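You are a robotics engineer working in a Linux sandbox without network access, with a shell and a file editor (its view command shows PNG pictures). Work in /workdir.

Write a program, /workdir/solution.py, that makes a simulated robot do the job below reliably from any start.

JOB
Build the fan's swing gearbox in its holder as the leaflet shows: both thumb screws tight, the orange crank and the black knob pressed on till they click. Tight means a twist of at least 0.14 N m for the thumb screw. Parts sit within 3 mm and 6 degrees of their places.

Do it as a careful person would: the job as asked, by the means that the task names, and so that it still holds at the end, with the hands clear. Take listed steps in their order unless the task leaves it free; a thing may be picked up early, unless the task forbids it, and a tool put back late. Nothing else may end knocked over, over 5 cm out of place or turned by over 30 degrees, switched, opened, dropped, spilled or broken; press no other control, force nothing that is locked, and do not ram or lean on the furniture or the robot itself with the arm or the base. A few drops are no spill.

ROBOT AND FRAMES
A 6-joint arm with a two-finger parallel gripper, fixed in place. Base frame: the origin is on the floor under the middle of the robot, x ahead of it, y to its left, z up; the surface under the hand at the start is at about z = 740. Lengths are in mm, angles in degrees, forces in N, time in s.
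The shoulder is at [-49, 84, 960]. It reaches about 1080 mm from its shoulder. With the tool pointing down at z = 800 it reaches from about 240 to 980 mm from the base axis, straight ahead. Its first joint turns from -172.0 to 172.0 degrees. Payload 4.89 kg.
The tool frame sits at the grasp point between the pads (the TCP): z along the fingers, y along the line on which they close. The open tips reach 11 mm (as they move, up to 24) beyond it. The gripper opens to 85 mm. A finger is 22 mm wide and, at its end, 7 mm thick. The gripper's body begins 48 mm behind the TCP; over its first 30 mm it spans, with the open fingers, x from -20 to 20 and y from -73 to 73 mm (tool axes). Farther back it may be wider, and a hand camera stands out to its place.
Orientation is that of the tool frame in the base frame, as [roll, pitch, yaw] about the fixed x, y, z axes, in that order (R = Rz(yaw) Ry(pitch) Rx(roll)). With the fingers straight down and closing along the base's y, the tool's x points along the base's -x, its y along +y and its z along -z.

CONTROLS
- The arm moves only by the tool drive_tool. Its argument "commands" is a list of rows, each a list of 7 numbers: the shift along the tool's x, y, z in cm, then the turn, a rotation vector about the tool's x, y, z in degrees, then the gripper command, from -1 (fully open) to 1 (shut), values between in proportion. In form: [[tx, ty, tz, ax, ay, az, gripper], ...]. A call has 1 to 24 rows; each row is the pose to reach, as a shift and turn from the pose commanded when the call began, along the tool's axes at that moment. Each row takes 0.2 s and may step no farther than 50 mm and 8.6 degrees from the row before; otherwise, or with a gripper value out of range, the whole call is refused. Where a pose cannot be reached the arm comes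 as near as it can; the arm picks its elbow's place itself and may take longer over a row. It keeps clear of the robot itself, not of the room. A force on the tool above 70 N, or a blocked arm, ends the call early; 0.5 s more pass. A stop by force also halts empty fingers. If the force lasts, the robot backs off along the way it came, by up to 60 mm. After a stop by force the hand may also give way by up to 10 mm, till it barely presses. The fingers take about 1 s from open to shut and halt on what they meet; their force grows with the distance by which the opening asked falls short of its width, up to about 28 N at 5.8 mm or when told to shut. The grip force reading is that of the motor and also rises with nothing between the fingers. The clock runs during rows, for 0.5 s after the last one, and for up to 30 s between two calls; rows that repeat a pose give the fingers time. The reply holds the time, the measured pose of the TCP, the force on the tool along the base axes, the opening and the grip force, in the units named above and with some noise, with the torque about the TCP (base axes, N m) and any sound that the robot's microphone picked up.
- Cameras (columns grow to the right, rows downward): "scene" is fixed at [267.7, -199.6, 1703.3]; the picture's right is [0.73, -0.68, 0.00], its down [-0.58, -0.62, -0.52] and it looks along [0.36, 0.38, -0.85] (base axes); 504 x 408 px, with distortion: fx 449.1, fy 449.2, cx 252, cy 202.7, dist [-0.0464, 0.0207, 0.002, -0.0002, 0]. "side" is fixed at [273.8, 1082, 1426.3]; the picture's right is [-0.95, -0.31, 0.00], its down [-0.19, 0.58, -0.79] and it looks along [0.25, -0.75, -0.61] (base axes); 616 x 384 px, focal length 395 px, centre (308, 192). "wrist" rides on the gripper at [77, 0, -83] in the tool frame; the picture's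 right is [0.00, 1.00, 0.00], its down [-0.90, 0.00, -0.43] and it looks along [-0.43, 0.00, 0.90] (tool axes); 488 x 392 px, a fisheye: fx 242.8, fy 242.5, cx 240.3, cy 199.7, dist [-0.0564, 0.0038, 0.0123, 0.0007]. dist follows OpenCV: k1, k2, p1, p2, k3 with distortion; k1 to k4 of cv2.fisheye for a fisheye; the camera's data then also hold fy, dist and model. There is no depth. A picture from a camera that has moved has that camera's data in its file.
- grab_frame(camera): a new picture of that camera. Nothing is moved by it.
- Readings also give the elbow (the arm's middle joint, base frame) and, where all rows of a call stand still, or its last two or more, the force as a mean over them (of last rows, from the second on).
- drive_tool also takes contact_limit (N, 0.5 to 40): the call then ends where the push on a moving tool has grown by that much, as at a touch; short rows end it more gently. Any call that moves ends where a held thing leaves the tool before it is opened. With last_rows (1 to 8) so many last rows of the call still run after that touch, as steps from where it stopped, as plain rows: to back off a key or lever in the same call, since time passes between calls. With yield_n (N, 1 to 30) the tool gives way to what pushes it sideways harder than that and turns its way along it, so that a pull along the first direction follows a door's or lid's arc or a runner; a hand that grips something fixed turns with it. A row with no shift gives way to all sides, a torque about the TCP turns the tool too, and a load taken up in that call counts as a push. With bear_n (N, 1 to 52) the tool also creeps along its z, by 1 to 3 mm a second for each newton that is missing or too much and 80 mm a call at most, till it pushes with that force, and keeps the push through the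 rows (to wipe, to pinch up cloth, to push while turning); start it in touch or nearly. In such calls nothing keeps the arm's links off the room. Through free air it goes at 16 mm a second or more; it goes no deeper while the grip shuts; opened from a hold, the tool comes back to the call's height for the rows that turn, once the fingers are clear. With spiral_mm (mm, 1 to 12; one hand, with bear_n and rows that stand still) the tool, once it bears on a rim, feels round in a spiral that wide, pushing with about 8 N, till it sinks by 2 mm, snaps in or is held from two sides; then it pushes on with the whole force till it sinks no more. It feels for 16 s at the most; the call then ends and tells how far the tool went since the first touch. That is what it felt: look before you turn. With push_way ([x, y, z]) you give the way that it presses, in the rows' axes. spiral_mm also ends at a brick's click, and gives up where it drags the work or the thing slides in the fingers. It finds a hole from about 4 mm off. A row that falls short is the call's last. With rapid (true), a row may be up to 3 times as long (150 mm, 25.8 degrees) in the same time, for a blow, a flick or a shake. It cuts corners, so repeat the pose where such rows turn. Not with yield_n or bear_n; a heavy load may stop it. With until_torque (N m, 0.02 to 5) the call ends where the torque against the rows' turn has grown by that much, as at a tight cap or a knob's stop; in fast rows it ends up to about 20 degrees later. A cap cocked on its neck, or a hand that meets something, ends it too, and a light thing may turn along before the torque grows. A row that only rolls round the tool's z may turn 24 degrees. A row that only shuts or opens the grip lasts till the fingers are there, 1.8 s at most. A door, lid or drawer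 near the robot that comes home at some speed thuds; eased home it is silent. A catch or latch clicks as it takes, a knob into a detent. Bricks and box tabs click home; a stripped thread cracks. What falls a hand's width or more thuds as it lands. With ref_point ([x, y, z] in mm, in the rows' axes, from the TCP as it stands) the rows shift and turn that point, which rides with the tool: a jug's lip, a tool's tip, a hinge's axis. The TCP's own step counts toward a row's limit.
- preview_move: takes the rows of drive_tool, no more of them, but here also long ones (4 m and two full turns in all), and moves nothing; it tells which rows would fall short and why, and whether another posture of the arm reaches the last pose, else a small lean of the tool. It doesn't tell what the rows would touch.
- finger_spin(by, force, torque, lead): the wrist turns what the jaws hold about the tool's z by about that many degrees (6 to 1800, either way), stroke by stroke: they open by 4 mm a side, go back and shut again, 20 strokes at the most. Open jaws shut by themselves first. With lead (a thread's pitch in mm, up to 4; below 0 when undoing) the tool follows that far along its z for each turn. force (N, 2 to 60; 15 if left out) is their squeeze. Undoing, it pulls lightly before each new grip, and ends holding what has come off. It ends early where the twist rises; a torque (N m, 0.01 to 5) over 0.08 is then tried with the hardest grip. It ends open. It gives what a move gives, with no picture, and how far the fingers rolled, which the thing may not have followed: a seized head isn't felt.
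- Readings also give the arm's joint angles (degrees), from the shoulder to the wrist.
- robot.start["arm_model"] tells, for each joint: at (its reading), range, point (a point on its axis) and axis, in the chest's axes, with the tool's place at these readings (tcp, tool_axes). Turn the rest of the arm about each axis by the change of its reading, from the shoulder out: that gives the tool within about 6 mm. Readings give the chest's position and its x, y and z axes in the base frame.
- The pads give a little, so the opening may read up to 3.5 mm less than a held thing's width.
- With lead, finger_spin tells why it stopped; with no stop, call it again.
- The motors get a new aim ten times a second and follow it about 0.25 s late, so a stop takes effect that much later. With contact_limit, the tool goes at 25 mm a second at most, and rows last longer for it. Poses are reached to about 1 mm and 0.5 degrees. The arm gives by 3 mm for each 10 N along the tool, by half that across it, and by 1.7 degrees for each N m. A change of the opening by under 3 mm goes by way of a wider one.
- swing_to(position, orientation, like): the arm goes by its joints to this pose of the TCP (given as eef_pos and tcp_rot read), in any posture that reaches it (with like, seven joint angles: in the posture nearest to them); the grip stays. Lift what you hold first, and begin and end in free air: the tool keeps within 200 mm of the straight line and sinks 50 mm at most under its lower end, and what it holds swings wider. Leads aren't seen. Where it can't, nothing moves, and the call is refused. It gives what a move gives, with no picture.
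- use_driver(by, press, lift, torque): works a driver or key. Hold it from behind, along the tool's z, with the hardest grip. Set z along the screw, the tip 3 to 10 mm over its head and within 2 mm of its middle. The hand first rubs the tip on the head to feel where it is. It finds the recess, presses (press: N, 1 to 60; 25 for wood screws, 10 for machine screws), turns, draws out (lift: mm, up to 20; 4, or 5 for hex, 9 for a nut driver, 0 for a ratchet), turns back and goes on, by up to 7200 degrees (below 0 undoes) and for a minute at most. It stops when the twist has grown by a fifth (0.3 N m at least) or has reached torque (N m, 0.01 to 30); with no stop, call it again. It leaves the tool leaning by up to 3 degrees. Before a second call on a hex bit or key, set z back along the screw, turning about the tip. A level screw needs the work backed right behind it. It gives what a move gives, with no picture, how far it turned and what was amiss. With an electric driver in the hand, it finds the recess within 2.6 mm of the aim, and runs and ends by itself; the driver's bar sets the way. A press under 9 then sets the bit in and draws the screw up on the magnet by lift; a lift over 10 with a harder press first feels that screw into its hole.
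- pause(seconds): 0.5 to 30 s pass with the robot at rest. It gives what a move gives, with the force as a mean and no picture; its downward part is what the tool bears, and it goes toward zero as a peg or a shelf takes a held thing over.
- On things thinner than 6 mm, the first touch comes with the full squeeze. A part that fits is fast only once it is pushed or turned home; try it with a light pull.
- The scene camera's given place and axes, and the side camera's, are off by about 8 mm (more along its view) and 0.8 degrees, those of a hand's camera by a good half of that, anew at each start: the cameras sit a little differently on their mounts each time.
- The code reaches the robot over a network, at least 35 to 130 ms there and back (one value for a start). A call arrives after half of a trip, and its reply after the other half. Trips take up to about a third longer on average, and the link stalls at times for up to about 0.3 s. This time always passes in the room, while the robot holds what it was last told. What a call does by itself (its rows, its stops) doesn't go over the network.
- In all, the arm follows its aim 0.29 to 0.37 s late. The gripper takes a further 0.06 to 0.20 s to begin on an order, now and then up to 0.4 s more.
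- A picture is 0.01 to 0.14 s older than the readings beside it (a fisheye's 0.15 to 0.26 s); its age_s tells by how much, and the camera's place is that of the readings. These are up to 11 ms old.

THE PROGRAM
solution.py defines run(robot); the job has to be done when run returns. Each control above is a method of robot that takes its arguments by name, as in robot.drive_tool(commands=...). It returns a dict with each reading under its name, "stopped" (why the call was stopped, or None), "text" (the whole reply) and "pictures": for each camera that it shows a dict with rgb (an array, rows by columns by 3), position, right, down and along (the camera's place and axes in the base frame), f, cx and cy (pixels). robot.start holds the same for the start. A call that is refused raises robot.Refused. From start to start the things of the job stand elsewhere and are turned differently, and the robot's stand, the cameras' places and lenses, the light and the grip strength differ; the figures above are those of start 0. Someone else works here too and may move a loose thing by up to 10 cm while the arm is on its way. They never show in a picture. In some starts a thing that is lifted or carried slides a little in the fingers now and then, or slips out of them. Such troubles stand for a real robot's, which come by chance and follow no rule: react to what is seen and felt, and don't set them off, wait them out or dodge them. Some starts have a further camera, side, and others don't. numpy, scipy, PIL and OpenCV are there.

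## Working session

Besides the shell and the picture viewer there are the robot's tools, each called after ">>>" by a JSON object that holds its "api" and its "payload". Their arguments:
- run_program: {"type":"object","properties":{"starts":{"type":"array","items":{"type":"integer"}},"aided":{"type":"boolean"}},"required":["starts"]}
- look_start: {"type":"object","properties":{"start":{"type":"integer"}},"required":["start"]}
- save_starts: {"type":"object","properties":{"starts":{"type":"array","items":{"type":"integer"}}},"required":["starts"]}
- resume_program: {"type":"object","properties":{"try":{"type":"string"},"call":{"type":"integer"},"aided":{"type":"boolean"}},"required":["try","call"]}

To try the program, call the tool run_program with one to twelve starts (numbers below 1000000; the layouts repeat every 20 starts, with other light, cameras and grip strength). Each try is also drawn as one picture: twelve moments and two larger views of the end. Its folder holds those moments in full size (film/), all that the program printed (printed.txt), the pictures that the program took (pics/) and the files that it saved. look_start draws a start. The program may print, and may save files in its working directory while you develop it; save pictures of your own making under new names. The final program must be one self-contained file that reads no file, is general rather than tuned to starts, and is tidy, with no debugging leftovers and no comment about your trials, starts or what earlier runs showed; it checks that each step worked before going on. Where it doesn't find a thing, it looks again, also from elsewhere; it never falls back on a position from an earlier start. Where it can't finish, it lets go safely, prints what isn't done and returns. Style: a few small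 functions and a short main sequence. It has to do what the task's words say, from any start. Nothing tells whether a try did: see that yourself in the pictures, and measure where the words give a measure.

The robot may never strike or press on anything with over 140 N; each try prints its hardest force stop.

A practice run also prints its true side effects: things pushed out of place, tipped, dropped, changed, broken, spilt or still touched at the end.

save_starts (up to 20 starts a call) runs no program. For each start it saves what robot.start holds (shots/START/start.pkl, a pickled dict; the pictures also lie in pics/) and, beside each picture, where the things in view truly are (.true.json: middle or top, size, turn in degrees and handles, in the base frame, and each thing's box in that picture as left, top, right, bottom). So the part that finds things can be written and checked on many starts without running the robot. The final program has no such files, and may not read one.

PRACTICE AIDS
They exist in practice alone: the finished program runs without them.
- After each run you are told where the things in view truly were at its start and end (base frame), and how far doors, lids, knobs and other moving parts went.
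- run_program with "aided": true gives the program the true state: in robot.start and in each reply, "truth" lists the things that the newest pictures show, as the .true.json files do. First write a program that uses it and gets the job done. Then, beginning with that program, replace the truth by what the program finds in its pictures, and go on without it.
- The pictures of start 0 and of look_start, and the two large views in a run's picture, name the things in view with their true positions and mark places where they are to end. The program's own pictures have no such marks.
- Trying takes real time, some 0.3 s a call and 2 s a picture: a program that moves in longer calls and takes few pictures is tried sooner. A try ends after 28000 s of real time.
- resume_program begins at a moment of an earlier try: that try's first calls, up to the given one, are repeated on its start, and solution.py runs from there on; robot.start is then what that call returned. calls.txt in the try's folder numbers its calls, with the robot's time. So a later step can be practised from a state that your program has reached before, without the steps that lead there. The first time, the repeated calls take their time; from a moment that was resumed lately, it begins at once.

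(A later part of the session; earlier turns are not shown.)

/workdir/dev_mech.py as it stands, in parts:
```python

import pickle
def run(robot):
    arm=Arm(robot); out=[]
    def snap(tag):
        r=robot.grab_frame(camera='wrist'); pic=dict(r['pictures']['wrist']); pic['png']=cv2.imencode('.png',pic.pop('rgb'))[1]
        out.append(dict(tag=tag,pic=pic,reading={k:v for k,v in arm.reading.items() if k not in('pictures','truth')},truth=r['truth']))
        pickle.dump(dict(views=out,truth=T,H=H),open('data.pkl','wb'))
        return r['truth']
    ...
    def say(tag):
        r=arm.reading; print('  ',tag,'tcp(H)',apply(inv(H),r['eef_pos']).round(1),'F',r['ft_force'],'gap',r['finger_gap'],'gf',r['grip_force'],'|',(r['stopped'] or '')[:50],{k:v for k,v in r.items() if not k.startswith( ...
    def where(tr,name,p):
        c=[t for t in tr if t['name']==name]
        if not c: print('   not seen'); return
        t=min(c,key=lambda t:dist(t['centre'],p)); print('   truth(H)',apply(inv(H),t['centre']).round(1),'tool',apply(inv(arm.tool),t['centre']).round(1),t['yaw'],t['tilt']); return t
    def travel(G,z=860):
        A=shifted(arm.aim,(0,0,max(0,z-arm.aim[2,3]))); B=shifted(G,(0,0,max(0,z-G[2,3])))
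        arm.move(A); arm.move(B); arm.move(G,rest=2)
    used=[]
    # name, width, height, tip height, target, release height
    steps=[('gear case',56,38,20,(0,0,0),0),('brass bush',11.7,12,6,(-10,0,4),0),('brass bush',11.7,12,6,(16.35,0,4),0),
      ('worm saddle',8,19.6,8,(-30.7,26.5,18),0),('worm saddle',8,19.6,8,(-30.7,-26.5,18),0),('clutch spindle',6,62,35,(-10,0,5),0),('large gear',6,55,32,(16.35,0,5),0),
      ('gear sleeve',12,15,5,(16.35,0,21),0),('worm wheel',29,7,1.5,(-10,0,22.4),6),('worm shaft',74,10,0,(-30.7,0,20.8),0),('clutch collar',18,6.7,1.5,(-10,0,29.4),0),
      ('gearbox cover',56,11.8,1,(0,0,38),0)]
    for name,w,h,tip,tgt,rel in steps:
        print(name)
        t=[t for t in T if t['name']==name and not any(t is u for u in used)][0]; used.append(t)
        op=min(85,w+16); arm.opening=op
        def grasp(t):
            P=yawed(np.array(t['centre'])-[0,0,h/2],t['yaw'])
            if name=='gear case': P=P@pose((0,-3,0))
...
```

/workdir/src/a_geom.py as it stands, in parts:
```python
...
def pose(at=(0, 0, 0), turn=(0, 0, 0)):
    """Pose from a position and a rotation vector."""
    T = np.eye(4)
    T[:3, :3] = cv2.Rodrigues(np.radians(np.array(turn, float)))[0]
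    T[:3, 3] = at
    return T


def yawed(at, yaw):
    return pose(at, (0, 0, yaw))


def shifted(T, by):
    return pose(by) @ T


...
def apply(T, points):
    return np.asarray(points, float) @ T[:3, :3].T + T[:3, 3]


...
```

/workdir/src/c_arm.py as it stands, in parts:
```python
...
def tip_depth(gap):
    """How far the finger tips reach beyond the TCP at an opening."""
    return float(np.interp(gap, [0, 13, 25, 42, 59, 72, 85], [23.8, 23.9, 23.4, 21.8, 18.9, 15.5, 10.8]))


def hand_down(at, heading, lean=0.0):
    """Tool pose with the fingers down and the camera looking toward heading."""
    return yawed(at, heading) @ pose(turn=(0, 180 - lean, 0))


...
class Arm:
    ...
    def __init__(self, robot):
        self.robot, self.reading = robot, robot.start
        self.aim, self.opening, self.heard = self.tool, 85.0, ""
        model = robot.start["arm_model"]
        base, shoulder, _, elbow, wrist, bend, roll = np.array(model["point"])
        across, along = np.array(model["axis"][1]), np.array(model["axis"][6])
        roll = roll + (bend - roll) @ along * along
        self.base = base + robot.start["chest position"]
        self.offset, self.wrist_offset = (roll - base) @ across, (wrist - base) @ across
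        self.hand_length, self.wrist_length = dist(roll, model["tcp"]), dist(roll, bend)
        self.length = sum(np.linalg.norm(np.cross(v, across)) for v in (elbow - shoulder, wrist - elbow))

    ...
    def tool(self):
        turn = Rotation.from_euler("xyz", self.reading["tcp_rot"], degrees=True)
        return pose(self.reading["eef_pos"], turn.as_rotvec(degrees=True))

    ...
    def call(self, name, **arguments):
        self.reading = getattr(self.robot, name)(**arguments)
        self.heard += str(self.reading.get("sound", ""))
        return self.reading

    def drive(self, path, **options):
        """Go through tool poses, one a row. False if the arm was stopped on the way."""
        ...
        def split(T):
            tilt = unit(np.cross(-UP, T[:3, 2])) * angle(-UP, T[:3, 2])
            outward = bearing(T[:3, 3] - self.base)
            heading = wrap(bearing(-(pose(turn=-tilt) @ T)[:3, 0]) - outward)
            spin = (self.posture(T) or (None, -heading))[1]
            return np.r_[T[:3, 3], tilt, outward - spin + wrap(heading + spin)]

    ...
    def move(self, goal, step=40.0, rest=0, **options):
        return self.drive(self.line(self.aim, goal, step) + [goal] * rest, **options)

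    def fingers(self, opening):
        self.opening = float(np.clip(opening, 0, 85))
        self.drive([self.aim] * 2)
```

View /workdir/v/a.png

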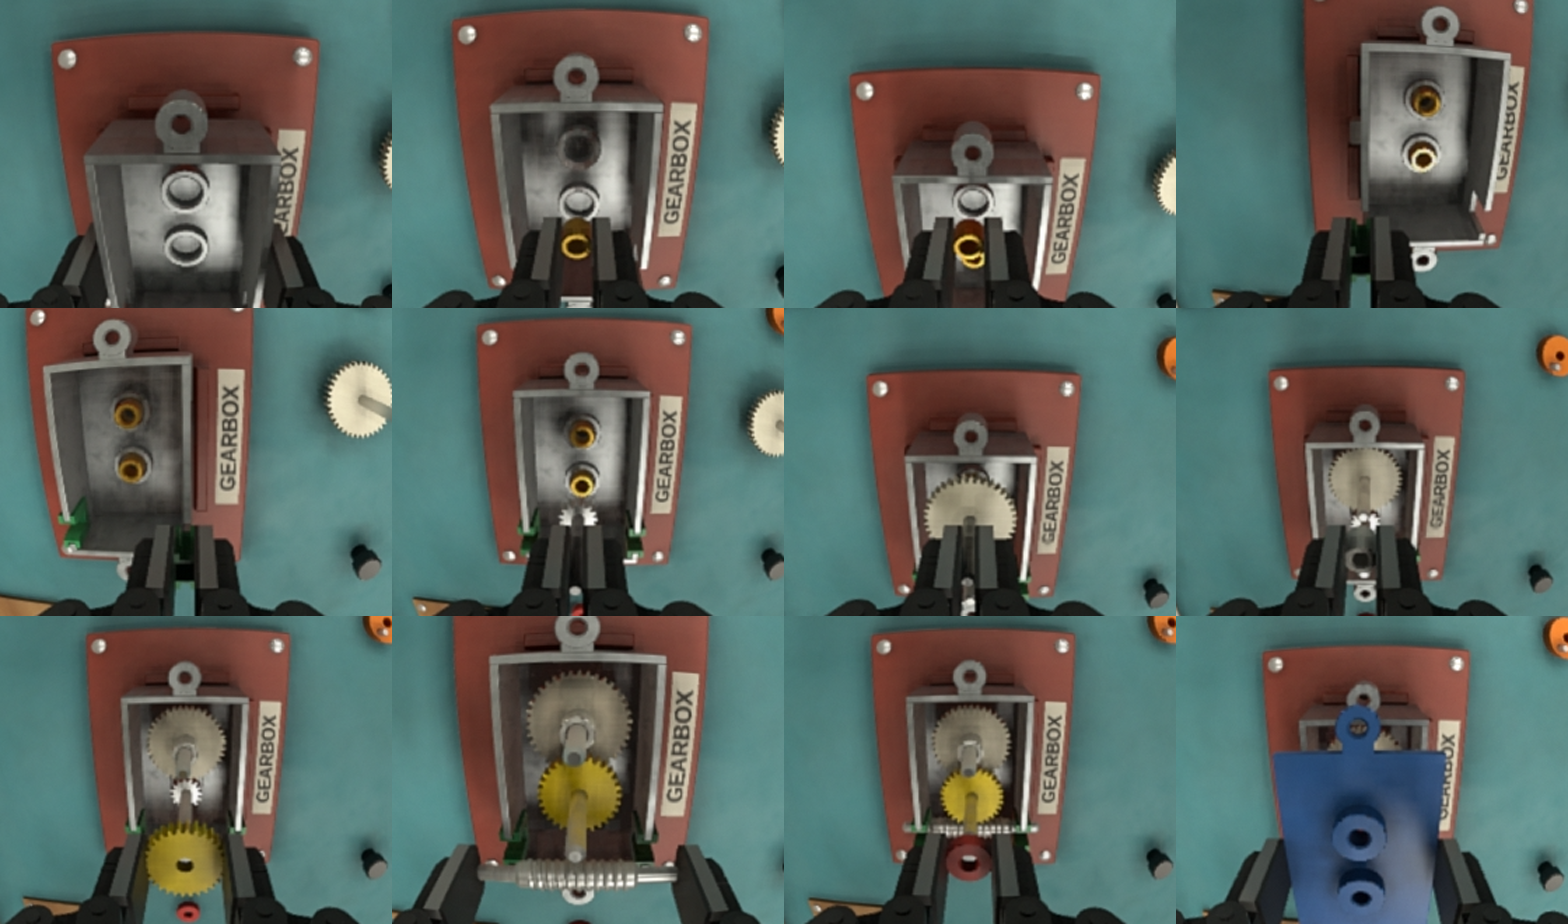

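```bash
cd /workdir && python3 - <<'E'
s=open('dev_mech.py').read()
i=s.index("    used=[]")
head=s[:i]
open('dev_head.py','w').write(head)
open('dev_mech2.py','w').write(head+'''
    arm.opening=40
    steps=[('thumb screw',21,31,21,(51.3,0,38),(466,47)),('thumb screw',21,31,21,(-51.3,0,38),(625,-7)),('pull knob',18.4,20.5,11,(-10,0,58),(470,329)),('swing crank',26,17,2,(16.35,0,52),(492,158))]
    for name,w,h,tip,tgt,xy in steps:
        print(name)
        arm.opening=w+16
        P=yawed((*xy,740),head-90); g=hand_down((0,0,tip+tip_depth(w)),180)
        travel(shifted(P@g,(0,0,h-tip+15)))
        t=where(snap((name,'pre')),name,P[:3,3]); P[:2,3]=t['centre'][:2]
        arm.move(shifted(P@g,(0,0,h-tip+10)));arm.move(P@g,step=10,contact_limit=6); say('down')
        arm.fingers(0); say('shut'); snap((name,'shut'))
        arm.move(shifted(arm.aim,(0,0,30)),step=10,rest=2); where(snap((name,'lift')),name,arm.aim[:3,3])
        G=H@pose(tgt)@g
        travel(shifted(G,(0,0,20)),z=890); say('above'); where(snap((name,'above')),name,arm.aim[:3,3])
        ok=arm.move(shifted(G,(0,0,-8)),step=2,contact_limit=3); say('in %s goal z %.1f'%(ok,G[2,3]-750))
        where(snap((name,'touch')),name,arm.aim[:3,3])
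        if name=='thumb screw':
            if arm.tool[2,3]>G[2,3]+1.5:
                arm.drive([arm.aim]*3,bear_n=4,spiral_mm=3); say('spiral')
                where(snap((name,'touch')),name,arm.aim[:3,3])
            for k in range(6):
                arm.call('finger_spin',by=1080,force=15,torque=0.2,lead=0.7); arm.aim=arm.tool; say('spin'); print(arm.reading['time_s'],arm.reading['ft_torque'],arm.reading['joint angles'])
                where(snap((name,'spin')),name,arm.aim[:3,3])
                if arm.reading['stopped']: print(arm.reading['text']); break
            arm.opening=35
        else:
            for f in(5,10,15,20,25,30):
                arm.drive([arm.aim]*6,bear_n=f); say('bear %d'%f); where(snap((name,'bear')),name,arm.aim[:3,3])
                if 'click' in arm.reading['text']: print(arm.reading['text']); break
            arm.fingers(w+8)
        arm.move(shifted(arm.aim,(0,0,880-arm.aim[2,3])),step=15,rest=2); where(snap((name,'after')),name,apply(H,tgt))
''')
E
cat src/a_geom.py src/c_arm.py dev_mech2.py > solution.py; sed -i 's/model = robot.start\["arm_model"\]/model = robot.start["arm_model"]/' solution.py
```

```text
(no output)
```

>>> {"api": "resume_program", "payload": {"try": "008_start0", "call": 252, "aided": true}}

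```text
start 0: the program ran to its end; ended at 726 s after 110 calls; force stops 0; side effects: none; picture: runs/009_start0/film.png
truly, at the start (base frame, mm): gear case middle [441.0, 519.0, 759.0], turned 129.0 degrees; brass bush middle [723.0, 156.0, 746.0], turned -82.0 degrees; brass bush middle [361.0, 199.0, 746.0], turned -68.0 degrees; worm saddle middle [611.0, 528.0, 750.0], turned -69.0 degrees; worm saddle middle [587.0, 616.0, 750.0], turned -35.0 degrees; large gear middle [498.0, 225.0, 767.0], turned 86.0 degrees; clutch spindle middle [700.0, 30.0, 780.0], turned -90.0 degrees; worm wheel middle [834.0, 76.0, 743.0], turned 34.0 degrees; clutch collar middle [610.0, 377.0, 743.0], turned -71.0 degrees; gear sleeve middle [772.0, -116.0, 747.0], turned 51.0 degrees; worm shaft middle [660.0, 591.0, 756.0], turned -90.0 degrees; gearbox cover middle [547.0, 687.0, 746.0], turned -168.0 degrees; thumb screw middle [466.0, 47.0, 755.0], turned 175.0 degrees; thumb screw middle [625.0, -7.0, 755.0], turned -27.0 degrees; pull knob middle [470.0, 329.0, 751.0], turned -22.0 degrees; swing crank middle [492.0, 158.0, 749.0], turned 53.0 degrees
truly, at the end (base frame, mm): gear case middle [613.0, 251.0, 769.0], turned -90.0 degrees; worm saddle middle [637.0, 281.0, 778.0], turned -90.0 degrees; worm saddle middle [583.0, 281.0, 778.0], turned 90.0 degrees; large gear middle [611.0, 235.0, 783.0], turned 87.0 degrees; clutch spindle middle [610.0, 261.0, 787.0], turned -79.0 degrees; worm wheel middle [610.0, 261.0, 776.0], turned 40.0 degrees; clutch collar middle [610.0, 261.0, 783.0], turned -70.0 degrees; worm shaft middle [611.0, 281.0, 776.0], turned -90.0 degrees; gearbox cover middle [610.0, 251.0, 794.0], turned -90.0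 degrees; thumb screw middle [610.0, 200.0, 796.0], turned 115.0 degrees; thumb screw middle [610.0, 302.0, 794.0], turned -65.0 degrees; pull knob middle [610.0, 261.0, 819.0], turned -15.0 degrees; swing crank middle [611.0, 235.0, 809.0], turned 54.0 degrees; leaflet middle [891.0, 356.0, 873.0], turned -93.0 degrees
uth(H) [-10.9  -0.2  69. ] tool [-0.4  0.3 23.4] -22.0 0
   bear 5 tcp(H) [-10.6   0.2  92.3] F [-1.1, -0.8, 4.3] gap 18.9 gf 27.7 |  {}
   truth(H) [-10.9  -0.2  69. ] tool [-0.3  0.4 23.3] -22.0 0
   bear 10 tcp(H) [-10.8   0.1  92.2] F [-1.2, -3.1, 10.6] gap 18.9 gf 28.1 |  {}
   truth(H) [-10.9  -0.2  68. ] tool [-0.2  0.3 24.2] -22.0 0
   bear 15 tcp(H) [-10.7   0.5  92.1] F [-2.7, -1.2, 15.4] gap 18.9 gf 28.0 |  {}
   truth(H) [-10.9   0.8  68. ] tool [-0.2 -0.3 24.1] -22.0 1
   bear 20 tcp(H) [-10.9   0.6  91. ] F [-1.1, -2.8, 20.2] gap 18.9 gf 27.8 |  {}
   truth(H) [-10.9   0.8  68. ] tool [ 0.  -0.1 23. ] -20.0 1
   bear 25 tcp(H) [-11.2   0.6  87.4] F [-1.2, -1.5, 20.8] gap 18.4 gf 27.2 |  {}
   truth(H) [-10.9   0.8  68. ] tool [ 0.3 -0.1 19.4] -16.0 1
   bear 30 tcp(H) [-11.1   0.9  77.2] F [-2.4, -0.4, 21.8] gap 17.8 gf 27.7 |  {}
   truth(H) [-10.9   0.8  68. ] tool [0.2 0.1 9.2] -15.0 1
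   truth(H) [-9.9 -0.2 69. ] tool [ 2.1  0.6 50.8] -15.0 0
swing crank
   truth(H) [  92.3 -118.9   -1. ] tool [-1.  -0.5 47. ] 53.0 0
   down tcp(H) [  92.6 -118.8   15. ] F [0.1, 0.5, -0.6] gap 41.7 gf 0.1 |  {}
   shut tcp(H) [  92.7 -118.9   15. ] F [0.2, 0.4, 0.9] gap 24.7 gf 27.7 |  {}
   truth(H) [  92.3 -118.9   29. ] tool [-0.6 -0.  16.7] 54.0 0
   above tcp(H) [16.7  0.3 96.8] F [-0.1, -0.2, -0.1] gap 24.7 gf 27.6 |  {}
   truth(H) [16.1  0.6 80. ] tool [-0.5 -0.3 16.8] 54.0 1
   in False goal z 77.3 tcp(H) [16.9 -0.2 75.5] F [-0.6, -1.3, -0.5] gap 24.7 gf 28.0 | stopped in row 14: the force on the tool changed b {'heard': 'snap'}
   truth(H) [16.1 -0.4 59. ] tool [-0.8  0.2 16.5] 54.0 0
   bear 5 tcp(H) [16.7  0.1 75.3] F [-1.5, -1.7, 4.4] gap 24.7 gf 28.4 |  {}
   truth(H) [16.1  0.6 59. ] tool [-0.6 -0.5 16.3] 54.0 0
   bear 10 tcp(H) [16.7  0.1 75.2] F [-3.9, -2.4, 8.4] gap 24.7 gf 27.9 |  {}
   truth(H) [16.1  0.6 59. ] tool [-0.5 -0.5 16.2] 54.0 0
   bear 15 tcp(H) [16.7  0.2 75. ] F [-5.1, -2.1, 16.1] gap 24.7 gf 27.7 |  {}
   truth(H) [16.1  0.6 59. ] tool [-0.5 -0.3 16. ] 54.0 0
   bear 20 tcp(H) [16.6  0.5 74. ] F [-5.4, -2.7, 19.6] gap 24.7 gf 28.0 |  {}
   truth(H) [16.1  0.6 59. ] tool [-0.4 -0.1 15. ] 54.0 1
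   bear 25 tcp(H) [16.2  0.5 70.3] F [-6.5, -2.3, 22.0] gap 24.5 gf 27.8 |  {}
   truth(H) [16.1  0.6 59. ] tool [-0.  -0.1 11.3] 54.0 0
   bear 30 tcp(H) [15.9  0.3 65.7] F [-8.7, -2.7, 30.0] gap 24.5 gf 28.0 |  {}
   truth(H) [16.1  0.6 59. ] tool [ 0.2 -0.3  6.7] 54.0 0
   truth(H) [16.1  0.6 59. ] tool [ 0.6 -0.3 58.5] 54.0 0
```

```bash
cd /workdir && ls runs | tail -2; cut -c1-330 runs/009*/printed.txt | head -100
```

```text
008_start0
009_start0
thumb screw
   truth(H) [ 203.1 -145.7    5. ] tool [-0.1  0.5 54.8] 175.0 0
   down tcp(H) [ 203.7 -145.    34.1] F [0.2, 0.1, -0.7] gap 37.1 gf 0.1 |  {}
   shut tcp(H) [ 203.6 -145.    34. ] F [0.6, 0.8, -0.4] gap 21.9 gf 27.8 |  {}
   truth(H) [ 202.1 -144.7   36. ] tool [-1.2 -0.1 28.1] 175.0 2
   above tcp(H) [ 51.7   0.2 102.4] F [-0.2, -0.2, -0.1] gap 21.9 gf 27.9 |  {}
   truth(H) [51.1  0.3 74. ] tool [-0.6 -0.  28.4] 175.0 1
   in False goal z 82.6 tcp(H) [51.9  0.1 79. ] F [-0.1, 1.6, -2.4] gap 21.8 gf 27.7 | stopped in row 14: the force on the tool changed b {}
   truth(H) [51.1  0.3 51. ] tool [-0.8 -0.2 28. ] 174.0 1
   spin tcp(H) [51.9 -0.6 81.2] F [0.1, 0.4, 0.0] gap 32.2 gf 0.1 |  {'fingers rolled': 1080.0, 'strokes': 7}
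424.3 [0.02, -0.01, 0.02] [7.1, 25.8, 0.0, 107.8, 134.0, 91.0, 96.3]
   truth(H) [52.1 -0.7 47. ] tool [ 0.3 -0.4 34.2] 171.0 0
   spin tcp(H) [50.6 -2.2 85.6] F [1.5, 1.0, 1.6] gap 0.2 gf 23.0 | the grip shut on nothing {'fingers rolled': 410.0, 'strokes': 3}
465.7 [-0.02, 0.0, -0.01] [7.1, 25.2, 0.0, 107.9, 133.6, 90.8, -33.4]
   truth(H) [52.1 -0.7 46. ] tool [-0.2 -1.5 39.6] 115.0 0
time_s: 465.7
eef_pos: [608.5, 200.5, 835.6]
tcp_rot: [-179.1, 0.0, -139.5]
ft_force: [1.5, 1.0, 1.6]
ft_torque: [-0.02, 0.0, -0.01]
finger_gap: 0.2
grip_force: 23.0
joint angles: [7.1, 25.2, 0.0, 107.9, 133.6, 90.8, -33.4]
elbow: [240.5, 29.9, 1342.9]
chest position: [-0.1, -0.1, 960.1]
chest axes: [[1.0, 0.0, 0.0], [0.0, 1.0, 0.0], [0.0, 0.0, 1.0]]
fingers rolled: 410.0
strokes: 3
stopped: the grip shut on nothing
   truth(H) [52.1 -0.7 46. ] tool [-0.7 -0.7 84. ] 115.0 0
thumb screw
   truth(H) [258.2  12.9   5. ] tool [ 0.2  0.6 55.4] -27.0 0
   down tcp(H) [258.2  13.1  34.1] F [0.2, 0.2, 1.0] gap 36.9 gf 0.0 |  {}
   shut tcp(H) [258.6  13.6  34.2] F [-0.5, 0.5, 0.3] gap 21.8 gf 28.0 |  {}
   truth(H) [258.2  12.9  36. ] tool [-0.1  0.6 28.2] -27.0 2
   above tcp(H) [-51.9  -0.  101.9] F [-0.4, 1.5, -0.7] gap 21.8 gf 28.0 |  {}
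   truth(H) [-51.9   0.1  73. ] tool [ 0.  -0.1 28.9] -27.0 2
   in False goal z 82.6 tcp(H) [-51.2   0.5  84.5] F [0.7, -0.1, -0.2] gap 21.8 gf 28.1 | stopped in row 11: the force on the tool changed b {}
   truth(H) [-51.9   0.1  56. ] tool [-0.7  0.4 28.5] -27.0 1
   spiral tcp(H) [-49.6  -1.5  77.7] F [0.7, -0.5, 0.2] gap 21.8 gf 27.9 | stopped in row 3: it sank and bears again, or is h {'the tool went since the first touch': [-2.3, -1.6, -3.5]}
   truth(H) [-49.9  -1.   49. ] tool [-0.4 -0.1 28.7] -27.0 1
   spin tcp(H) [-50.3  -1.3  77.1] F [0.3, 0.7, -0.5] gap 32.5 gf 0.0 |  {'fingers rolled': 1080.0, 'strokes': 7}
560.0 [0.0, 0.02, -0.01] [16.7, 30.6, 0.0, 100.2, 130.5, 90.6, 106.3]
   truth(H) [-49.9  -1.   47. ] tool [-0.   0.5 30.1] -23.0 0
   spin tcp(H) [-49.9  -0.5  76.5] F [-0.1, 0.5, -0.7] gap 32.5 gf 0.0 |  {'fingers rolled': 940.0, 'strokes': 6}
623.9 [-0.02, 0.0, 0.0] [16.6, 30.7, 0.0, 100.1, 130.6, 90.5, 145.8]
   truth(H) [-49.9   0.   45. ] tool [ 0.6  0.2 31.5] 121.0 0
   spin tcp(H) [-50.2  -0.3  76.2] F [0.8, -0.8, -0.3] gap 32.5 gf 0.2 | the twist at the wrist rose to the torque asked fo {'fingers rolled': 131.0, 'strokes': 3}
649.2 [-0.03, 0.04, -0.04] [16.7, 30.8, 0.0, 100.0, 130.6, 90.9, 95.8]
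   truth(H) [-49.9  -1.   44. ] tool [ 0.3 -0.6 32.2] -65.0 0
time_s: 649.2
eef_pos: [609.6, 301.3, 826.2]
tcp_rot: [-179.9, 0.9, 100.9]
ft_force: [0.8, -0.8, -0.3]
mean force: [-0.39, 0.0, 0.0]
ft_torque: [-0.03, 0.04, -0.04]
finger_gap: 32.5
grip_force: 0.2
joint angles: [16.7, 30.8, 0.0, 100.0, 130.6, 90.9, 95.8]
elbow: [266.2, 68.1, 1322.4]
chest position: [-0.1, -0.1, 960.1]
chest axes: [[1.0, 0.0, 0.0], [0.0, 1.0, 0.0], [0.0, 0.0, 1.0]]
fingers rolled: 131.0
strokes: 3
stopped: the twist at the wrist rose to the torque asked for
   truth(H) [-49.9  -1.   44. ] tool [ 1.1 -0.7 86. ] -65.0 0
pull knob
   truth(H) [ -78.9 -139.8    1. ] tool [-0.3  0.2 48.1] -22.0 0
   down tcp(H) [ -78.7 -139.8   24.4] F [-0.3, -0.7, 0.4] gap 35.3 gf 0.1 |  {}
   shut tcp(H) [ -78.7 -139.8   24.3] F [-0.1, -0.6, -0.7] gap 18.9 gf 27.8 |  {}
   truth(H) [ -78.9 -139.8   31. ] tool [ 0.2  0.1 23.9] -22.0 0
   above tcp(H) [-10.    0.2 113.5] F [-0.2, -0.6, -0.1] gap 18.9 gf 27.3 |  {}
   truth(H) [-9.9 -0.2 90. ] tool [ 0.1  0.4 23.5] -22.0 0
   in False goal z 92.7 tcp(H) [-10.5   0.1  92.4] F [-0.3, -0.9, 0.2] gap 18.9 gf 27.4 | stopped in row 13: the force on the tool changed b {'heard': 'snap'}
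   truth(H) [-10.9  -0.2  69. ] tool [-0.4  0.3 23.4] -22.0 0
   bear 5 tcp(H) [-10.6   0.2  92.3] F [-1.1, -0.8, 4.3] gap 18.9 gf 27.7 |  {}
   truth(H) [-10.9  -0.2  69. ] tool [-0.3  0.4 23.3] -22.0 0
   bear 10 tcp(H) [-10.8   0.1  92.2] F [-1.2, -3.1, 10.6] gap 18.9 gf 28.1 |  {}
   truth(H) [-10.9  -0.2  68. ] tool [-0.2  0.3 24.2] -22.0 0
   bear 15 tcp(H) [-10.7   0.5  92.1] F [-2.7, -1.2, 15.4] gap 18.9 gf 28.0 |  {}
   truth(H) [-10.9   0.8  68. ] tool [-0.2 -0.3 24.1] -22.0 1
   bear 20 tcp(H) [-10.9   0.6  91. ] F [-1.1, -2.8, 20.2] gap 18.9 gf 27.8 |  {}
   truth(H) [-10.9   0.8  68. ] tool [ 0.  -0.1 23. ] -20.0 1
   bear 25 tcp(H) [-11.2   0.6  87.4] F [-1.2, -1.5, 20.8] gap 18.4 gf 27.2 |  {}
   truth(H) [-10.9   0.8  68. ] tool [ 0.3 -0.1 19.4] -16.0 1
   bear 30 tcp(H) [-11.1   0.9  77.2] F [-2.4, -0.4, 21.8] gap 17.8 gf 27.7 |  {}
   truth(H) [-10.9   0.8  68. ] tool [0.2 0.1 9.2] -15.0 1
   truth(H) [-9.9 -0.2 69. ] tool [ 2.1  0.6 50.8] -15.0 0
swing crank
   truth(H) [  92.3 -118.9   -1. ] tool [-1.  -0.5 47. ] 53.0 0
   down tcp(H) [  92.6 -118.8   15. ] F [0.1, 0.5, -0.6] gap 41.7 gf 0.1 |  {}
   shut tcp(H) [  92.7 -118.9   15. ] F [0.2, 0.4, 0.9] gap 24.7 gf 27.7 |  {}
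   truth(H) [  92.3 -118.9   29. ] tool [-0.6 -0.  16.7] 54.0 0
   above tcp(H) [16.7  0.3 96.8] F [-0.1, -0.2, -0.1] gap 24.7 gf 27.6 |  {}
   truth(H) [16.1  0.6 80. ] tool [-0.5 -0.3 16.8] 54.0 1
   in False goal z 77.3 tcp(H) [16.9 -0.2 75.5] F [-0.6, -1.3, -0.5] gap 24.7 gf 28.0 | stopped in row 14: the force on the tool changed b {'heard': 'snap'}
   truth(H) [16.1 -0.4 59. ] tool [-0.8  0.2 16.5] 54.0 0
   bear 5 tcp(H) [16.7  0.1 75.3] F [-1.5, -1.7, 4.4] gap 24.7 gf 28.4 |  {}
   truth(H) [16.1  0.6 59. ] tool [-0.6 -0.5 16.3] 54.0 0
   bear 10 tcp(H) [16.7  0.1 75.2] F [-3.9, -2.4, 8.4] gap 24.7 gf 27.9 |  {}
```

```bash
cd /workdir && python3 - <<'E'
s=open('src/c_arm.py').read()
s=s.replace('self.reading.get("sound", "")','self.reading.get("heard", "")')
open('src/c_arm.py','w').write(s)
s=open('dev_mech.py').read()
s=s.replace("import pickle\n","import pickle,builtins\nLOG=open('log.txt','w')\ndef print(*a): builtins.print(*a,file=LOG,flush=True)\n")
s=s.replace("arm.move(A); arm.move(B); arm.move(G,rest=2)","""
        for k,X in enumerate((A,B,G)):
            arm.move(X,rest=2*(k==2))
            if z>860: say('travel'); where(arm.reading['truth'],name,arm.aim[:3,3])""")
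s=s.replace("(-10,0,22.4),6)","(-10,0,22.4),10)")
open('dev_mech.py','w').write(s)
E
cat src/a_geom.py src/c_arm.py dev_mech.py > solution.py
```

```text
(no output)
```

>>> {"api": "run_program", "payload": {"starts": [20,40,60,80,100,120], "aided": true}}

```text
start 20: the program ran to its end; ended at 381 s after 261 calls; force stops 0; side effects: none; picture: runs/010_start20/film.png
truly, at the start (base frame, mm): gear case middle [441.0, 519.0, 759.0], turned 128.0 degrees; brass bush middle [723.0, 156.0, 746.0], turned -82.0 degrees; brass bush middle [361.0, 199.0, 746.0], turned -68.0 degrees; worm saddle middle [612.0, 528.0, 750.0], turned -69.0 degrees; worm saddle middle [587.0, 616.0, 750.0], turned -35.0 degrees; large gear middle [498.0, 225.0, 767.0], turned 86.0 degrees; clutch spindle middle [700.0, 30.0, 780.0], turned -90.0 degrees; worm wheel middle [834.0, 76.0, 743.0], turned 34.0 degrees; clutch collar middle [610.0, 377.0, 743.0], turned -71.0 degrees; gear sleeve middle [772.0, -116.0, 747.0], turned 51.0 degrees; worm shaft middle [660.0, 591.0, 756.0], turned -90.0 degrees; gearbox cover middle [547.0, 687.0, 746.0], turned -168.0 degrees; thumb screw middle [466.0, 47.0, 755.0], turned 175.0 degrees; thumb screw middle [625.0, -7.0, 755.0], turned -27.0 degrees; pull knob middle [470.0, 329.0, 751.0], turned -22.0 degrees; swing crank middle [492.0, 158.0, 749.0], turned 53.0 degrees
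truly, at the end (base frame, mm): gear case middle [613.0, 250.0, 769.0], turned -90.0 degrees; brass bush middle [611.0, 260.0, 761.0], turned -90.0 degrees; brass bush middle [610.0, 232.0, 762.0], turned -47.0 degrees; worm saddle middle [637.0, 281.0, 778.0], turned -90.0 degrees; worm saddle middle [584.0, 281.0, 778.0], turned 90.0 degrees; large gear middle [607.0, 218.0, 785.0], turned 111.0 degrees; clutch spindle middle [613.0, 263.0, 787.0], turned -72.0 degrees; worm wheel middle [612.0, 262.0, 777.0], turned 46.0 degrees; clutch collar middle [613.0, 263.0, 784.0], turned -70.0 degrees; gear sleeve middle [593.0, 219.0, 774.0], turned 85.0 degrees; worm shaft middle [611.0, 281.0, 776.0], turned -90.0 degrees; gearbox cover middle [613.0, 255.0, 797.0], turned -90.0 degrees; thumb screw middle [466.0, 47.0, 755.0], turned 175.0 degrees; thumb screw middle [625.0, -7.0, 755.0], turned -27.0 degrees; pull knob middle [470.0, 329.0, 751.0], turned -22.0 degrees; swing crank middle [492.0, 158.0, 749.0], turned 53.0 degrees

start 40: the program crashed; ended at 67 s after 44 calls; force stops 0; side effects: none; picture: runs/010_start40/film.png
truly, at the start (base frame, mm): gear case middle [441.0, 519.0, 759.0], turned 129.0 degrees; brass bush middle [361.0, 199.0, 746.0], turned -68.0 degrees; worm saddle middle [611.0, 528.0, 750.0], turned -69.0 degrees; worm saddle middle [587.0, 616.0, 750.0], turned -35.0 degrees; large gear middle [498.0, 225.0, 767.0], turned 86.0 degrees; clutch spindle middle [700.0, 30.0, 780.0], turned -90.0 degrees; worm wheel middle [834.0, 76.0, 743.0], turned 34.0 degrees; clutch collar middle [610.0, 377.0, 743.0], turned -71.0 degrees; gear sleeve middle [772.0, -116.0, 747.0], turned 51.0 degrees; worm shaft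 middle [660.0, 591.0, 756.0], turned -90.0 degrees; gearbox cover middle [547.0, 687.0, 746.0], turned -168.0 degrees; thumb screw middle [466.0, 47.0, 755.0], turned 175.0 degrees; thumb screw middle [625.0, -7.0, 755.0], turned -27.0 degrees; pull knob middle [470.0, 329.0, 751.0], turned -22.0 degrees; swing crank middle [492.0, 158.0, 749.0], turned 53.0 degrees
truly, at the end (base frame, mm): gear case middle [613.0, 250.0, 769.0], turned -90.0 degrees; brass bush middle [723.0, 156.0, 746.0], turned -82.0 degrees; brass bush middle [610.0, 260.0, 760.0], turned -65.0 degrees; worm saddle middle [611.0, 528.0, 750.0], turned -69.0 degrees; worm saddle middle [587.0, 616.0, 750.0], turned -35.0 degrees; large gear middle [498.0, 225.0, 767.0], turned 86.0 degrees; clutch spindle middle [700.0, 30.0, 780.0], turned -90.0 degrees; worm wheel middle [834.0, 76.0, 743.0], turned 34.0 degrees; clutch collar middle [610.0, 377.0, 743.0], turned -71.0 degrees; gear sleeve middle [772.0, -116.0, 747.0], turned 51.0 degrees; worm shaft middle [660.0, 591.0, 756.0], turned -90.0 degrees; gearbox cover middle [547.0, 687.0, 746.0], turned -168.0 degrees; thumb screw middle [466.0, 47.0, 755.0], turned 175.0 degrees; thumb screw middle [625.0, -7.0, 755.0], turned -27.0 degrees; pull knob middle [470.0, 329.0, 751.0], turned -22.0 degrees; swing crank middle [492.0, 158.0, 749.0], turned 53.0 degrees
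Traceback (most recent call last):
  File "solution.py", line 325, in run
    t=[t for t in T if t['name']==name and not any(t is u for u in used)][0]; used.append(t)
      ~~~~~~~~~~~~~~~~~~~~~~~~~~~~~~~~~~~~~~~~~~~~~~~~~~~~~~~~~~~~~~~~~~~^^^
IndexError: list index out of range

start 60: the program crashed; ended at 52 s after 40 calls; force stops 0; side effects: none; picture: runs/010_start60/film.png
truly, at the start (base frame, mm): gear case middle [441.0, 519.0, 759.0], turned 128.0 degrees; brass bush middle [361.0, 199.0, 746.0], turned -68.0 degrees; worm saddle middle [612.0, 528.0, 750.0], turned -69.0 degrees; worm saddle middle [587.0, 616.0, 750.0], turned -35.0 degrees; large gear middle [498.0, 225.0, 767.0], turned 86.0 degrees; clutch spindle middle [700.0, 30.0, 780.0], turned -90.0 degrees; worm wheel middle [834.0, 76.0, 743.0], turned 34.0 degrees; clutch collar middle [610.0, 377.0, 743.0], turned -71.0 degrees; gear sleeve middle [772.0, -116.0, 747.0], turned 51.0 degrees; worm shaft middle [660.0, 591.0, 756.0], turned -90.0 degrees; gearbox cover middle [547.0, 687.0, 746.0], turned -168.0 degrees; thumb screw middle [466.0, 47.0, 755.0], turned 175.0 degrees; thumb screw middle [625.0, -7.0, 755.0], turned -27.0 degrees; pull knob middle [470.0, 329.0, 751.0], turned -22.0 degrees; swing crank middle [492.0, 158.0, 749.0], turned 53.0 degrees
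truly, at the end (base frame, mm): gear case middle [485.0, 423.0, 759.0], turned 168.0 degrees; brass bush middle [723.0, 156.0, 746.0], turned -82.0 degrees; brass bush middle [611.0, 262.0, 756.0], turned -65.0 degrees; worm saddle middle [612.0, 528.0, 750.0], turned -69.0 degrees; worm saddle middle [587.0, 616.0, 750.0], turned -35.0 degrees; large gear middle [498.0, 225.0, 767.0], turned 86.0 degrees; clutch spindle middle [700.0, 30.0, 780.0], turned -90.0 degrees; worm wheel middle [834.0, 76.0, 743.0], turned 34.0 degrees; clutch collar middle [610.0, 377.0, 743.0], turned -71.0 degrees; gear sleeve middle [772.0, -116.0, 747.0], turned 51.0 degrees; worm shaft middle [660.0, 591.0, 756.0], turned -90.0 degrees; gearbox cover middle [547.0, 687.0, 746.0], turned -168.0 degrees; thumb screw middle [466.0, 47.0, 755.0], turned 175.0 degrees; thumb screw middle [625.0, -7.0, 755.0], turned -27.0 degrees; pull knob middle [470.0, 329.0, 751.0], turned -22.0 degrees; swing crank middle [492.0, 158.0, 749.0], turned 53.0 degrees
Traceback (most recent call last):
  File "solution.py", line 325, in run
    t=[t for t in T if t['name']==name and not any(t is u for u in used)][0]; used.append(t)
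      ~~~~~~~~~~~~~~~~~~~~~~~~~~~~~~~~~~~~~~~~~~~~~~~~~~~~~~~~~~~~~~~~~~~^^^
IndexError: list index out of range

start 80: the program crashed; ended at 64 s after 44 calls; force stops 0; side effects: none; picture: runs/010_start80/film.png
truly, at the start (base frame, mm): gear case middle [441.0, 519.0, 759.0], turned 128.0 degrees; brass bush middle [361.0, 199.0, 746.0], turned -68.0 degrees; worm saddle middle [612.0, 528.0, 750.0], turned -69.0 degrees; worm saddle middle [587.0, 616.0, 750.0], turned -35.0 degrees; large gear middle [498.0, 225.0, 767.0], turned 86.0 degrees; clutch spindle middle [700.0, 30.0, 780.0], turned -90.0 degrees; worm wheel middle [834.0, 76.0, 743.0], turned 34.0 degrees; clutch collar middle [610.0, 377.0, 743.0], turned -71.0 degrees; gear sleeve middle [772.0, -116.0, 747.0], turned 51.0 degrees; worm shaft middle [660.0, 591.0, 756.0], turned -90.0 degrees; gearbox cover middle [547.0, 687.0, 746.0], turned -168.0 degrees; thumb screw middle [466.0, 47.0, 755.0], turned 175.0 degrees; thumb screw middle [625.0, -7.0, 755.0], turned -27.0 degrees; pull knob middle [470.0, 329.0, 751.0], turned -22.0 degrees; swing crank middle [492.0, 158.0, 749.0], turned 53.0 degrees
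truly, at the end (base frame, mm): gear case middle [613.0, 250.0, 769.0], turned -90.0 degrees; brass bush middle [723.0, 156.0, 746.0], turned -82.0 degrees; brass bush middle [610.0, 259.0, 760.0], turned -67.0 degrees; worm saddle middle [612.0, 528.0, 750.0], turned -69.0 degrees; worm saddle middle [587.0, 616.0, 750.0], turned -35.0 degrees; large gear middle [498.0, 225.0, 767.0], turned 86.0 degrees; clutch spindle middle [700.0, 30.0, 780.0], turned -90.0 degrees; worm wheel middle [834.0, 76.0, 743.0], turned 34.0 degrees; clutch collar middle [610.0, 377.0, 743.0], turned -71.0 degrees; gear sleeve middle [772.0, -116.0, 747.0], turned 51.0 degrees; worm shaft middle [660.0, 591.0, 756.0], turned -90.0 degrees; gearbox cover middle [547.0, 687.0, 746.0], turned -168.0 degrees; thumb screw middle [466.0, 47.0, 755.0], turned 175.0 degrees; thumb screw middle [625.0, -7.0, 755.0], turned -27.0 degrees; pull knob middle [470.0, 329.0, 751.0], turned -22.0 degrees; swing crank middle [492.0, 158.0, 749.0], turned 53.0 degrees
Traceback (most recent call last):
  File "solution.py", line 325, in run
    t=[t for t in T if t['name']==name and not any(t is u for u in used)][0]; used.append(t)
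      ~~~~~~~~~~~~~~~~~~~~~~~~~~~~~~~~~~~~~~~~~~~~~~~~~~~~~~~~~~~~~~~~~~~^^^
IndexError: list index out of range

start 100: the program ran to its end; ended at 331 s after 250 calls; force stops 0; side effects: none; picture: runs/010_start100/film.png
truly, at the start (base frame, mm): gear case middle [441.0, 519.0, 759.0], turned 128.0 degrees; brass bush middle [723.0, 156.0, 746.0], turned -82.0 degrees; brass bush middle [361.0, 199.0, 746.0], turned -68.0 degrees; worm saddle middle [612.0, 528.0, 750.0], turned -69.0 degrees; worm saddle middle [587.0, 616.0, 750.0], turned -35.0 degrees; large gear middle [498.0, 225.0, 767.0], turned 86.0 degrees; clutch spindle middle [700.0, 30.0, 780.0], turned -90.0 degrees; worm wheel middle [834.0, 76.0, 743.0], turned 34.0 degrees; clutch collar middle [610.0, 377.0, 743.0], turned -71.0 degrees; gear sleeve middle [772.0, -116.0, 747.0], turned 51.0 degrees; worm shaft middle [660.0, 591.0, 756.0], turned -90.0 degrees; gearbox cover middle [547.0, 687.0, 746.0], turned -168.0 degrees; thumb screw middle [466.0, 47.0, 755.0], turned 175.0 degrees; thumb screw middle [625.0, -7.0, 755.0], turned -27.0 degrees; pull knob middle [470.0, 329.0, 751.0], turned -22.0 degrees; swing crank middle [492.0, 158.0, 749.0], turned 53.0 degrees
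truly, at the end (base frame, mm): gear case middle [613.0, 250.0, 769.0], turned -90.0 degrees; worm saddle middle [636.0, 281.0, 778.0], turned -90.0 degrees; worm saddle middle [583.0, 281.0, 778.0], turned 90.0 degrees; large gear middle [610.0, 235.0, 784.0], turned 83.0 degrees; clutch spindle middle [610.0, 261.0, 787.0], turned -89.0 degrees; worm wheel middle [610.0, 261.0, 777.0], turned 29.0 degrees; clutch collar middle [610.0, 261.0, 784.0], turned -72.0 degrees; worm shaft middle [610.0, 281.0, 776.0], turned -90.0 degrees; gearbox cover middle [611.0, 251.0, 794.0], turned -90.0 degrees; thumb screw middle [466.0, 47.0, 755.0], turned 175.0 degrees; thumb screw middle [625.0, -7.0, 755.0], turned -27.0 degrees; pull knob middle [470.0, 329.0, 751.0], turned -22.0 degrees; swing crank middle [492.0, 158.0, 749.0], turned 53.0 degrees; leaflet middle [891.0, 355.0, 873.0], turned -93.0 degrees

start 120: the program ran to its end; ended at 372 s after 259 calls; force stops 0; side effects: none; picture: runs/010_start120/film.png
truly, at the start (base frame, mm): gear case middle [441.0, 519.0, 759.0], turned 128.0 degrees; brass bush middle [723.0, 156.0, 746.0], turned -82.0 degrees; brass bush middle [361.0, 199.0, 746.0], turned -68.0 degrees; worm saddle middle [612.0, 528.0, 750.0], turned -69.0 degrees; worm saddle middle [587.0, 616.0, 750.0], turned -35.0 degrees; large gear middle [498.0, 225.0, 767.0], turned 86.0 degrees; clutch spindle middle [700.0, 30.0, 780.0], turned -90.0 degrees; worm wheel middle [834.0, 76.0, 743.0], turned 34.0 degrees; clutch collar middle [610.0, 377.0, 743.0], turned -71.0 degrees; gear sleeve middle [772.0, -116.0, 747.0], turned 51.0 degrees; worm shaft middle [660.0, 591.0, 756.0], turned -90.0 degrees; gearbox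 cover middle [547.0, 687.0, 746.0], turned -168.0 degrees; thumb screw middle [466.0, 47.0, 755.0], turned 175.0 degrees; thumb screw middle [625.0, -7.0, 755.0], turned -27.0 degrees; pull knob middle [470.0, 329.0, 751.0], turned -22.0 degrees; swing crank middle [492.0, 158.0, 749.0], turned 53.0 degrees
truly, at the end (base frame, mm): gear case middle [613.0, 250.0, 769.0], turned -90.0 degrees; brass bush middle [610.0, 261.0, 760.0], turned -89.0 degrees; worm saddle middle [636.0, 281.0, 778.0], turned -90.0 degrees; worm saddle middle [583.0, 281.0, 778.0], turned 90.0 degrees; large gear middle [610.0, 234.0, 783.0], turned 92.0 degrees; clutch spindle middle [610.0, 261.0, 787.0], turned -82.0 degrees; worm wheel middle [594.0, 262.0, 768.0], turned 33.0 degrees; clutch collar middle [610.0, 261.0, 783.0], turned -75.0 degrees; gear sleeve middle [610.0, 233.0, 779.0], turned 61.0 degrees; worm shaft middle [608.0, 282.0, 776.0], turned -90.0 degrees; gearbox cover middle [557.0, 645.0, 746.0], turned -165.0 degrees; thumb screw middle [466.0, 47.0, 755.0], turned 175.0 degrees; thumb screw middle [625.0, -7.0, 755.0], turned -27.0 degrees; pull knob middle [470.0, 329.0, 751.0], turned -22.0 degrees; swing crank middle [492.0, 158.0, 749.0], turned 53.0 degrees; leaflet middle [891.0, 355.0, 873.0], turned -93.0 degrees
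```

```bash
cd /workdir; cat > t2.py <<'E'
import re,glob,sys,numpy as np
for f in sorted(glob.glob('runs/010_*/log.txt')):
    L=open(f).read().split('\n'); blocks=[]
    for l in L:
        if re.match(r'^(gear|brass|worm|clutch|large)',l): blocks.append([l])
        elif blocks: blocks[-1].append(l)
    print(f)
    for b in blocks:
        i=[k for k,l in enumerate(b) if l.startswith('   shut')]; j=[k for k,l in enumerate(b) if l.startswith('   in ')]
        if not i or not j: continue
        seg=b[i[0]:j[0]]
        o=np.array([[float(x) for x in re.search(r'tool \[(.*?)\]',l).group(1).split()]+[float(l.split()[-1])] for l in seg if 'tool [' in l])
        if np.ptp(o,axis=0).max()>1.8 or any('stopped' in l or 'heard' in l for l in seg) or (o[:,3].max()>2 and 'shaft' not in b[0]):
            print(b[0]); print('\n'.join(l[:170] for l in seg))
    print([re.search(r'gf (\S+)',l).group(1) for l in L if l.startswith('   shut')])
E
python3 t2.py
```

```text
runs/010_start100/log.txt
brass bush
   shut tcp(H) [  51.2 -249.6   19.8] F [1.1, -0.2, -0.4] gap 11.9 gf 19.7 |  {}
   truth(H) [  49.4 -249.7   27. ] tool [-1.3 -0.4 23.4] -68.0 0
   travel tcp(H) [  50.2 -249.1  139.9] F [-0.8, 0.1, -0.1] gap 11.9 gf 20.0 |  {}
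   truth(H) [  49.4 -248.7  116. ] tool [-0.8 -0.6 23.9] -68.0 0
   travel tcp(H) [ 17.9   0.3 140.3] F [-0.9, -0.2, -0.2] gap 11.5 gf 19.6 |  {}
   truth(H) [ 17.1   0.6 115. ] tool [-0.8 -0.3 25.3] -55.0 0
   travel tcp(H) [15.7  0.5 59.9] F [0.6, 0.0, -1.0] gap 11.5 gf 19.7 |  {}
   truth(H) [15.1  0.6 34. ] tool [-0.6 -0.1 25.9] -55.0 0
   above tcp(H) [15.7  0.5 59.9] F [0.6, 0.0, -1.0] gap 11.5 gf 19.7 |  {}
   truth(H) [15.1  0.6 35. ] tool [-0.6 -0.1 24.9] -55.0 0
['26.9', '17.5', '19.7', '27.8', '28.3', '26.0', '26.3', '18.9', '26.8', '27.4', '18.6', '27.1']
runs/010_start120/log.txt
gearbox cover
   shut tcp(H) [-436.8  -60.4   11.7] F [0.1, 0.3, 0.8] gap 56.0 gf 36.1 |  {}
   truth(H) [-436.3  -60.3   24. ] tool [-0.4 -0.2 15.9] -168.0 0
   travel tcp(H) [-439.8  -58.9  139.3] F [-0.2, 0.1, -0.7] gap 56.0 gf 36.2 |  {}
   truth(H) [-439.3  -58.2  124. ] tool [-0.6 -0.6 15.3] -168.0 0
   travel tcp(H) [-397.2  -53.2  138.5] F [2.0, -2.0, 1.2] gap 47.9 gf 0.0 | stopped in row 3: the held thing left the tool; th {}
   truth(H) [-394.3  -50.5   -4. ] tool [ -1.1  -3.4 142.5] -165.0 0
   travel tcp(H) [-1.9  1.5 94. ] F [0.3, -0.1, 0.2] gap 47.9 gf 0.0 |  {}
   truth(H) [-394.3  -50.5   -4. ] tool [-392.2   51.5   99. ] -165.0 0
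   above tcp(H) [-1.9  1.5 94. ] F [0.3, -0.1, 0.2] gap 47.9 gf 0.0 |  {}
   truth(H) [-394.3  -50.5   -4. ] tool [-392.2   51.5   99. ] -165.0 0
['36.5', '24.1', '27.4', '37.5', '37.6', '36.1', '35.8', '26.0', '36.9', '37.4', '25.3', '36.1']
runs/010_start20/log.txt
large gear
   shut tcp(H) [  71.5 -135.4   41.3] F [0.6, 0.1, 0.3] gap 5.7 gf 24.2 |  {}
   truth(H) [  72.2 -135.8   44. ] tool [ 0.9 -0.  26.5] 88.0 32
   travel tcp(H) [  70.6 -136.2  139.8] F [0.8, -0.2, 0.1] gap 5.7 gf 24.3 |  {}
   truth(H) [  72.2 -135.8  113. ] tool [ 1.6 -0.3 26.8] 84.0 31
   travel tcp(H) [ 16.    2.  139.6] F [0.1, -0.3, -0.4] gap 5.7 gf 24.3 |  {}
   truth(H) [ 17.1   1.6 113. ] tool [ 1.1  0.5 26.6] 84.0 31
   travel tcp(H) [16.5 -1.3 86.6] F [-0.5, -0.8, 0.4] gap 5.7 gf 24.4 |  {}
   truth(H) [17.1 -1.4 60. ] tool [ 0.6  0.1 26.6] 84.0 31
   above tcp(H) [16.5 -1.3 86.6] F [-0.5, -0.8, 0.4] gap 5.7 gf 24.4 |  {}
   truth(H) [17.1 -1.4 60. ] tool [ 0.6  0.1 26.6] 84.0 31
['22.6', '20.8', '22.3', '25.5', '25.7', '23.2', '24.2', '22.6', '22.6', '20.4', '22.3', '22.8']
runs/010_start40/log.txt
['40.8', '27.9']
runs/010_start60/log.txt
gear case
   shut tcp(H) [-271.3 -165.2   29.6] F [-0.2, 0.0, 1.3] gap 55.9 gf 24.8 |  {}
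   truth(H) [-269.1 -167.4   38. ] tool [-0.2 -3.2 20.3] 128.0 0
   travel tcp(H) [-270.5 -165.   140.3] F [-0.7, 0.1, -0.1] gap 55.9 gf 24.5 |  {}
   truth(H) [-268.1 -166.4  120. ] tool [-1.1 -2.6 20.3] 128.0 0
   travel tcp(H) [-140.5  -85.2  140.5] F [-0.5, 0.7, 0.4] gap 48.8 gf 0.0 | stopped in row 12: the held thing left the tool; t {'heard': 'thud'}
   truth(H) [-172.8 -124.1    9. ] tool [ 27.7  42.  131.6] 168.0 0
   travel tcp(H) [-0.  -3.  51.1] F [-0.1, 0.2, 0.2] gap 48.8 gf 0.1 |  {}
   truth(H) [-172.8 -124.1    9. ] tool [-170.2  124.4   42.7] 168.0 0
   above tcp(H) [-0.  -3.  51.1] F [-0.1, 0.2, 0.2] gap 48.8 gf 0.1 |  {}
   truth(H) [-172.8 -124.1    9. ] tool [-170.2  124.4   42.7] 168.0 0
['24.8', '26.8']
runs/010_start80/log.txt
['25.5', '27.0']
```

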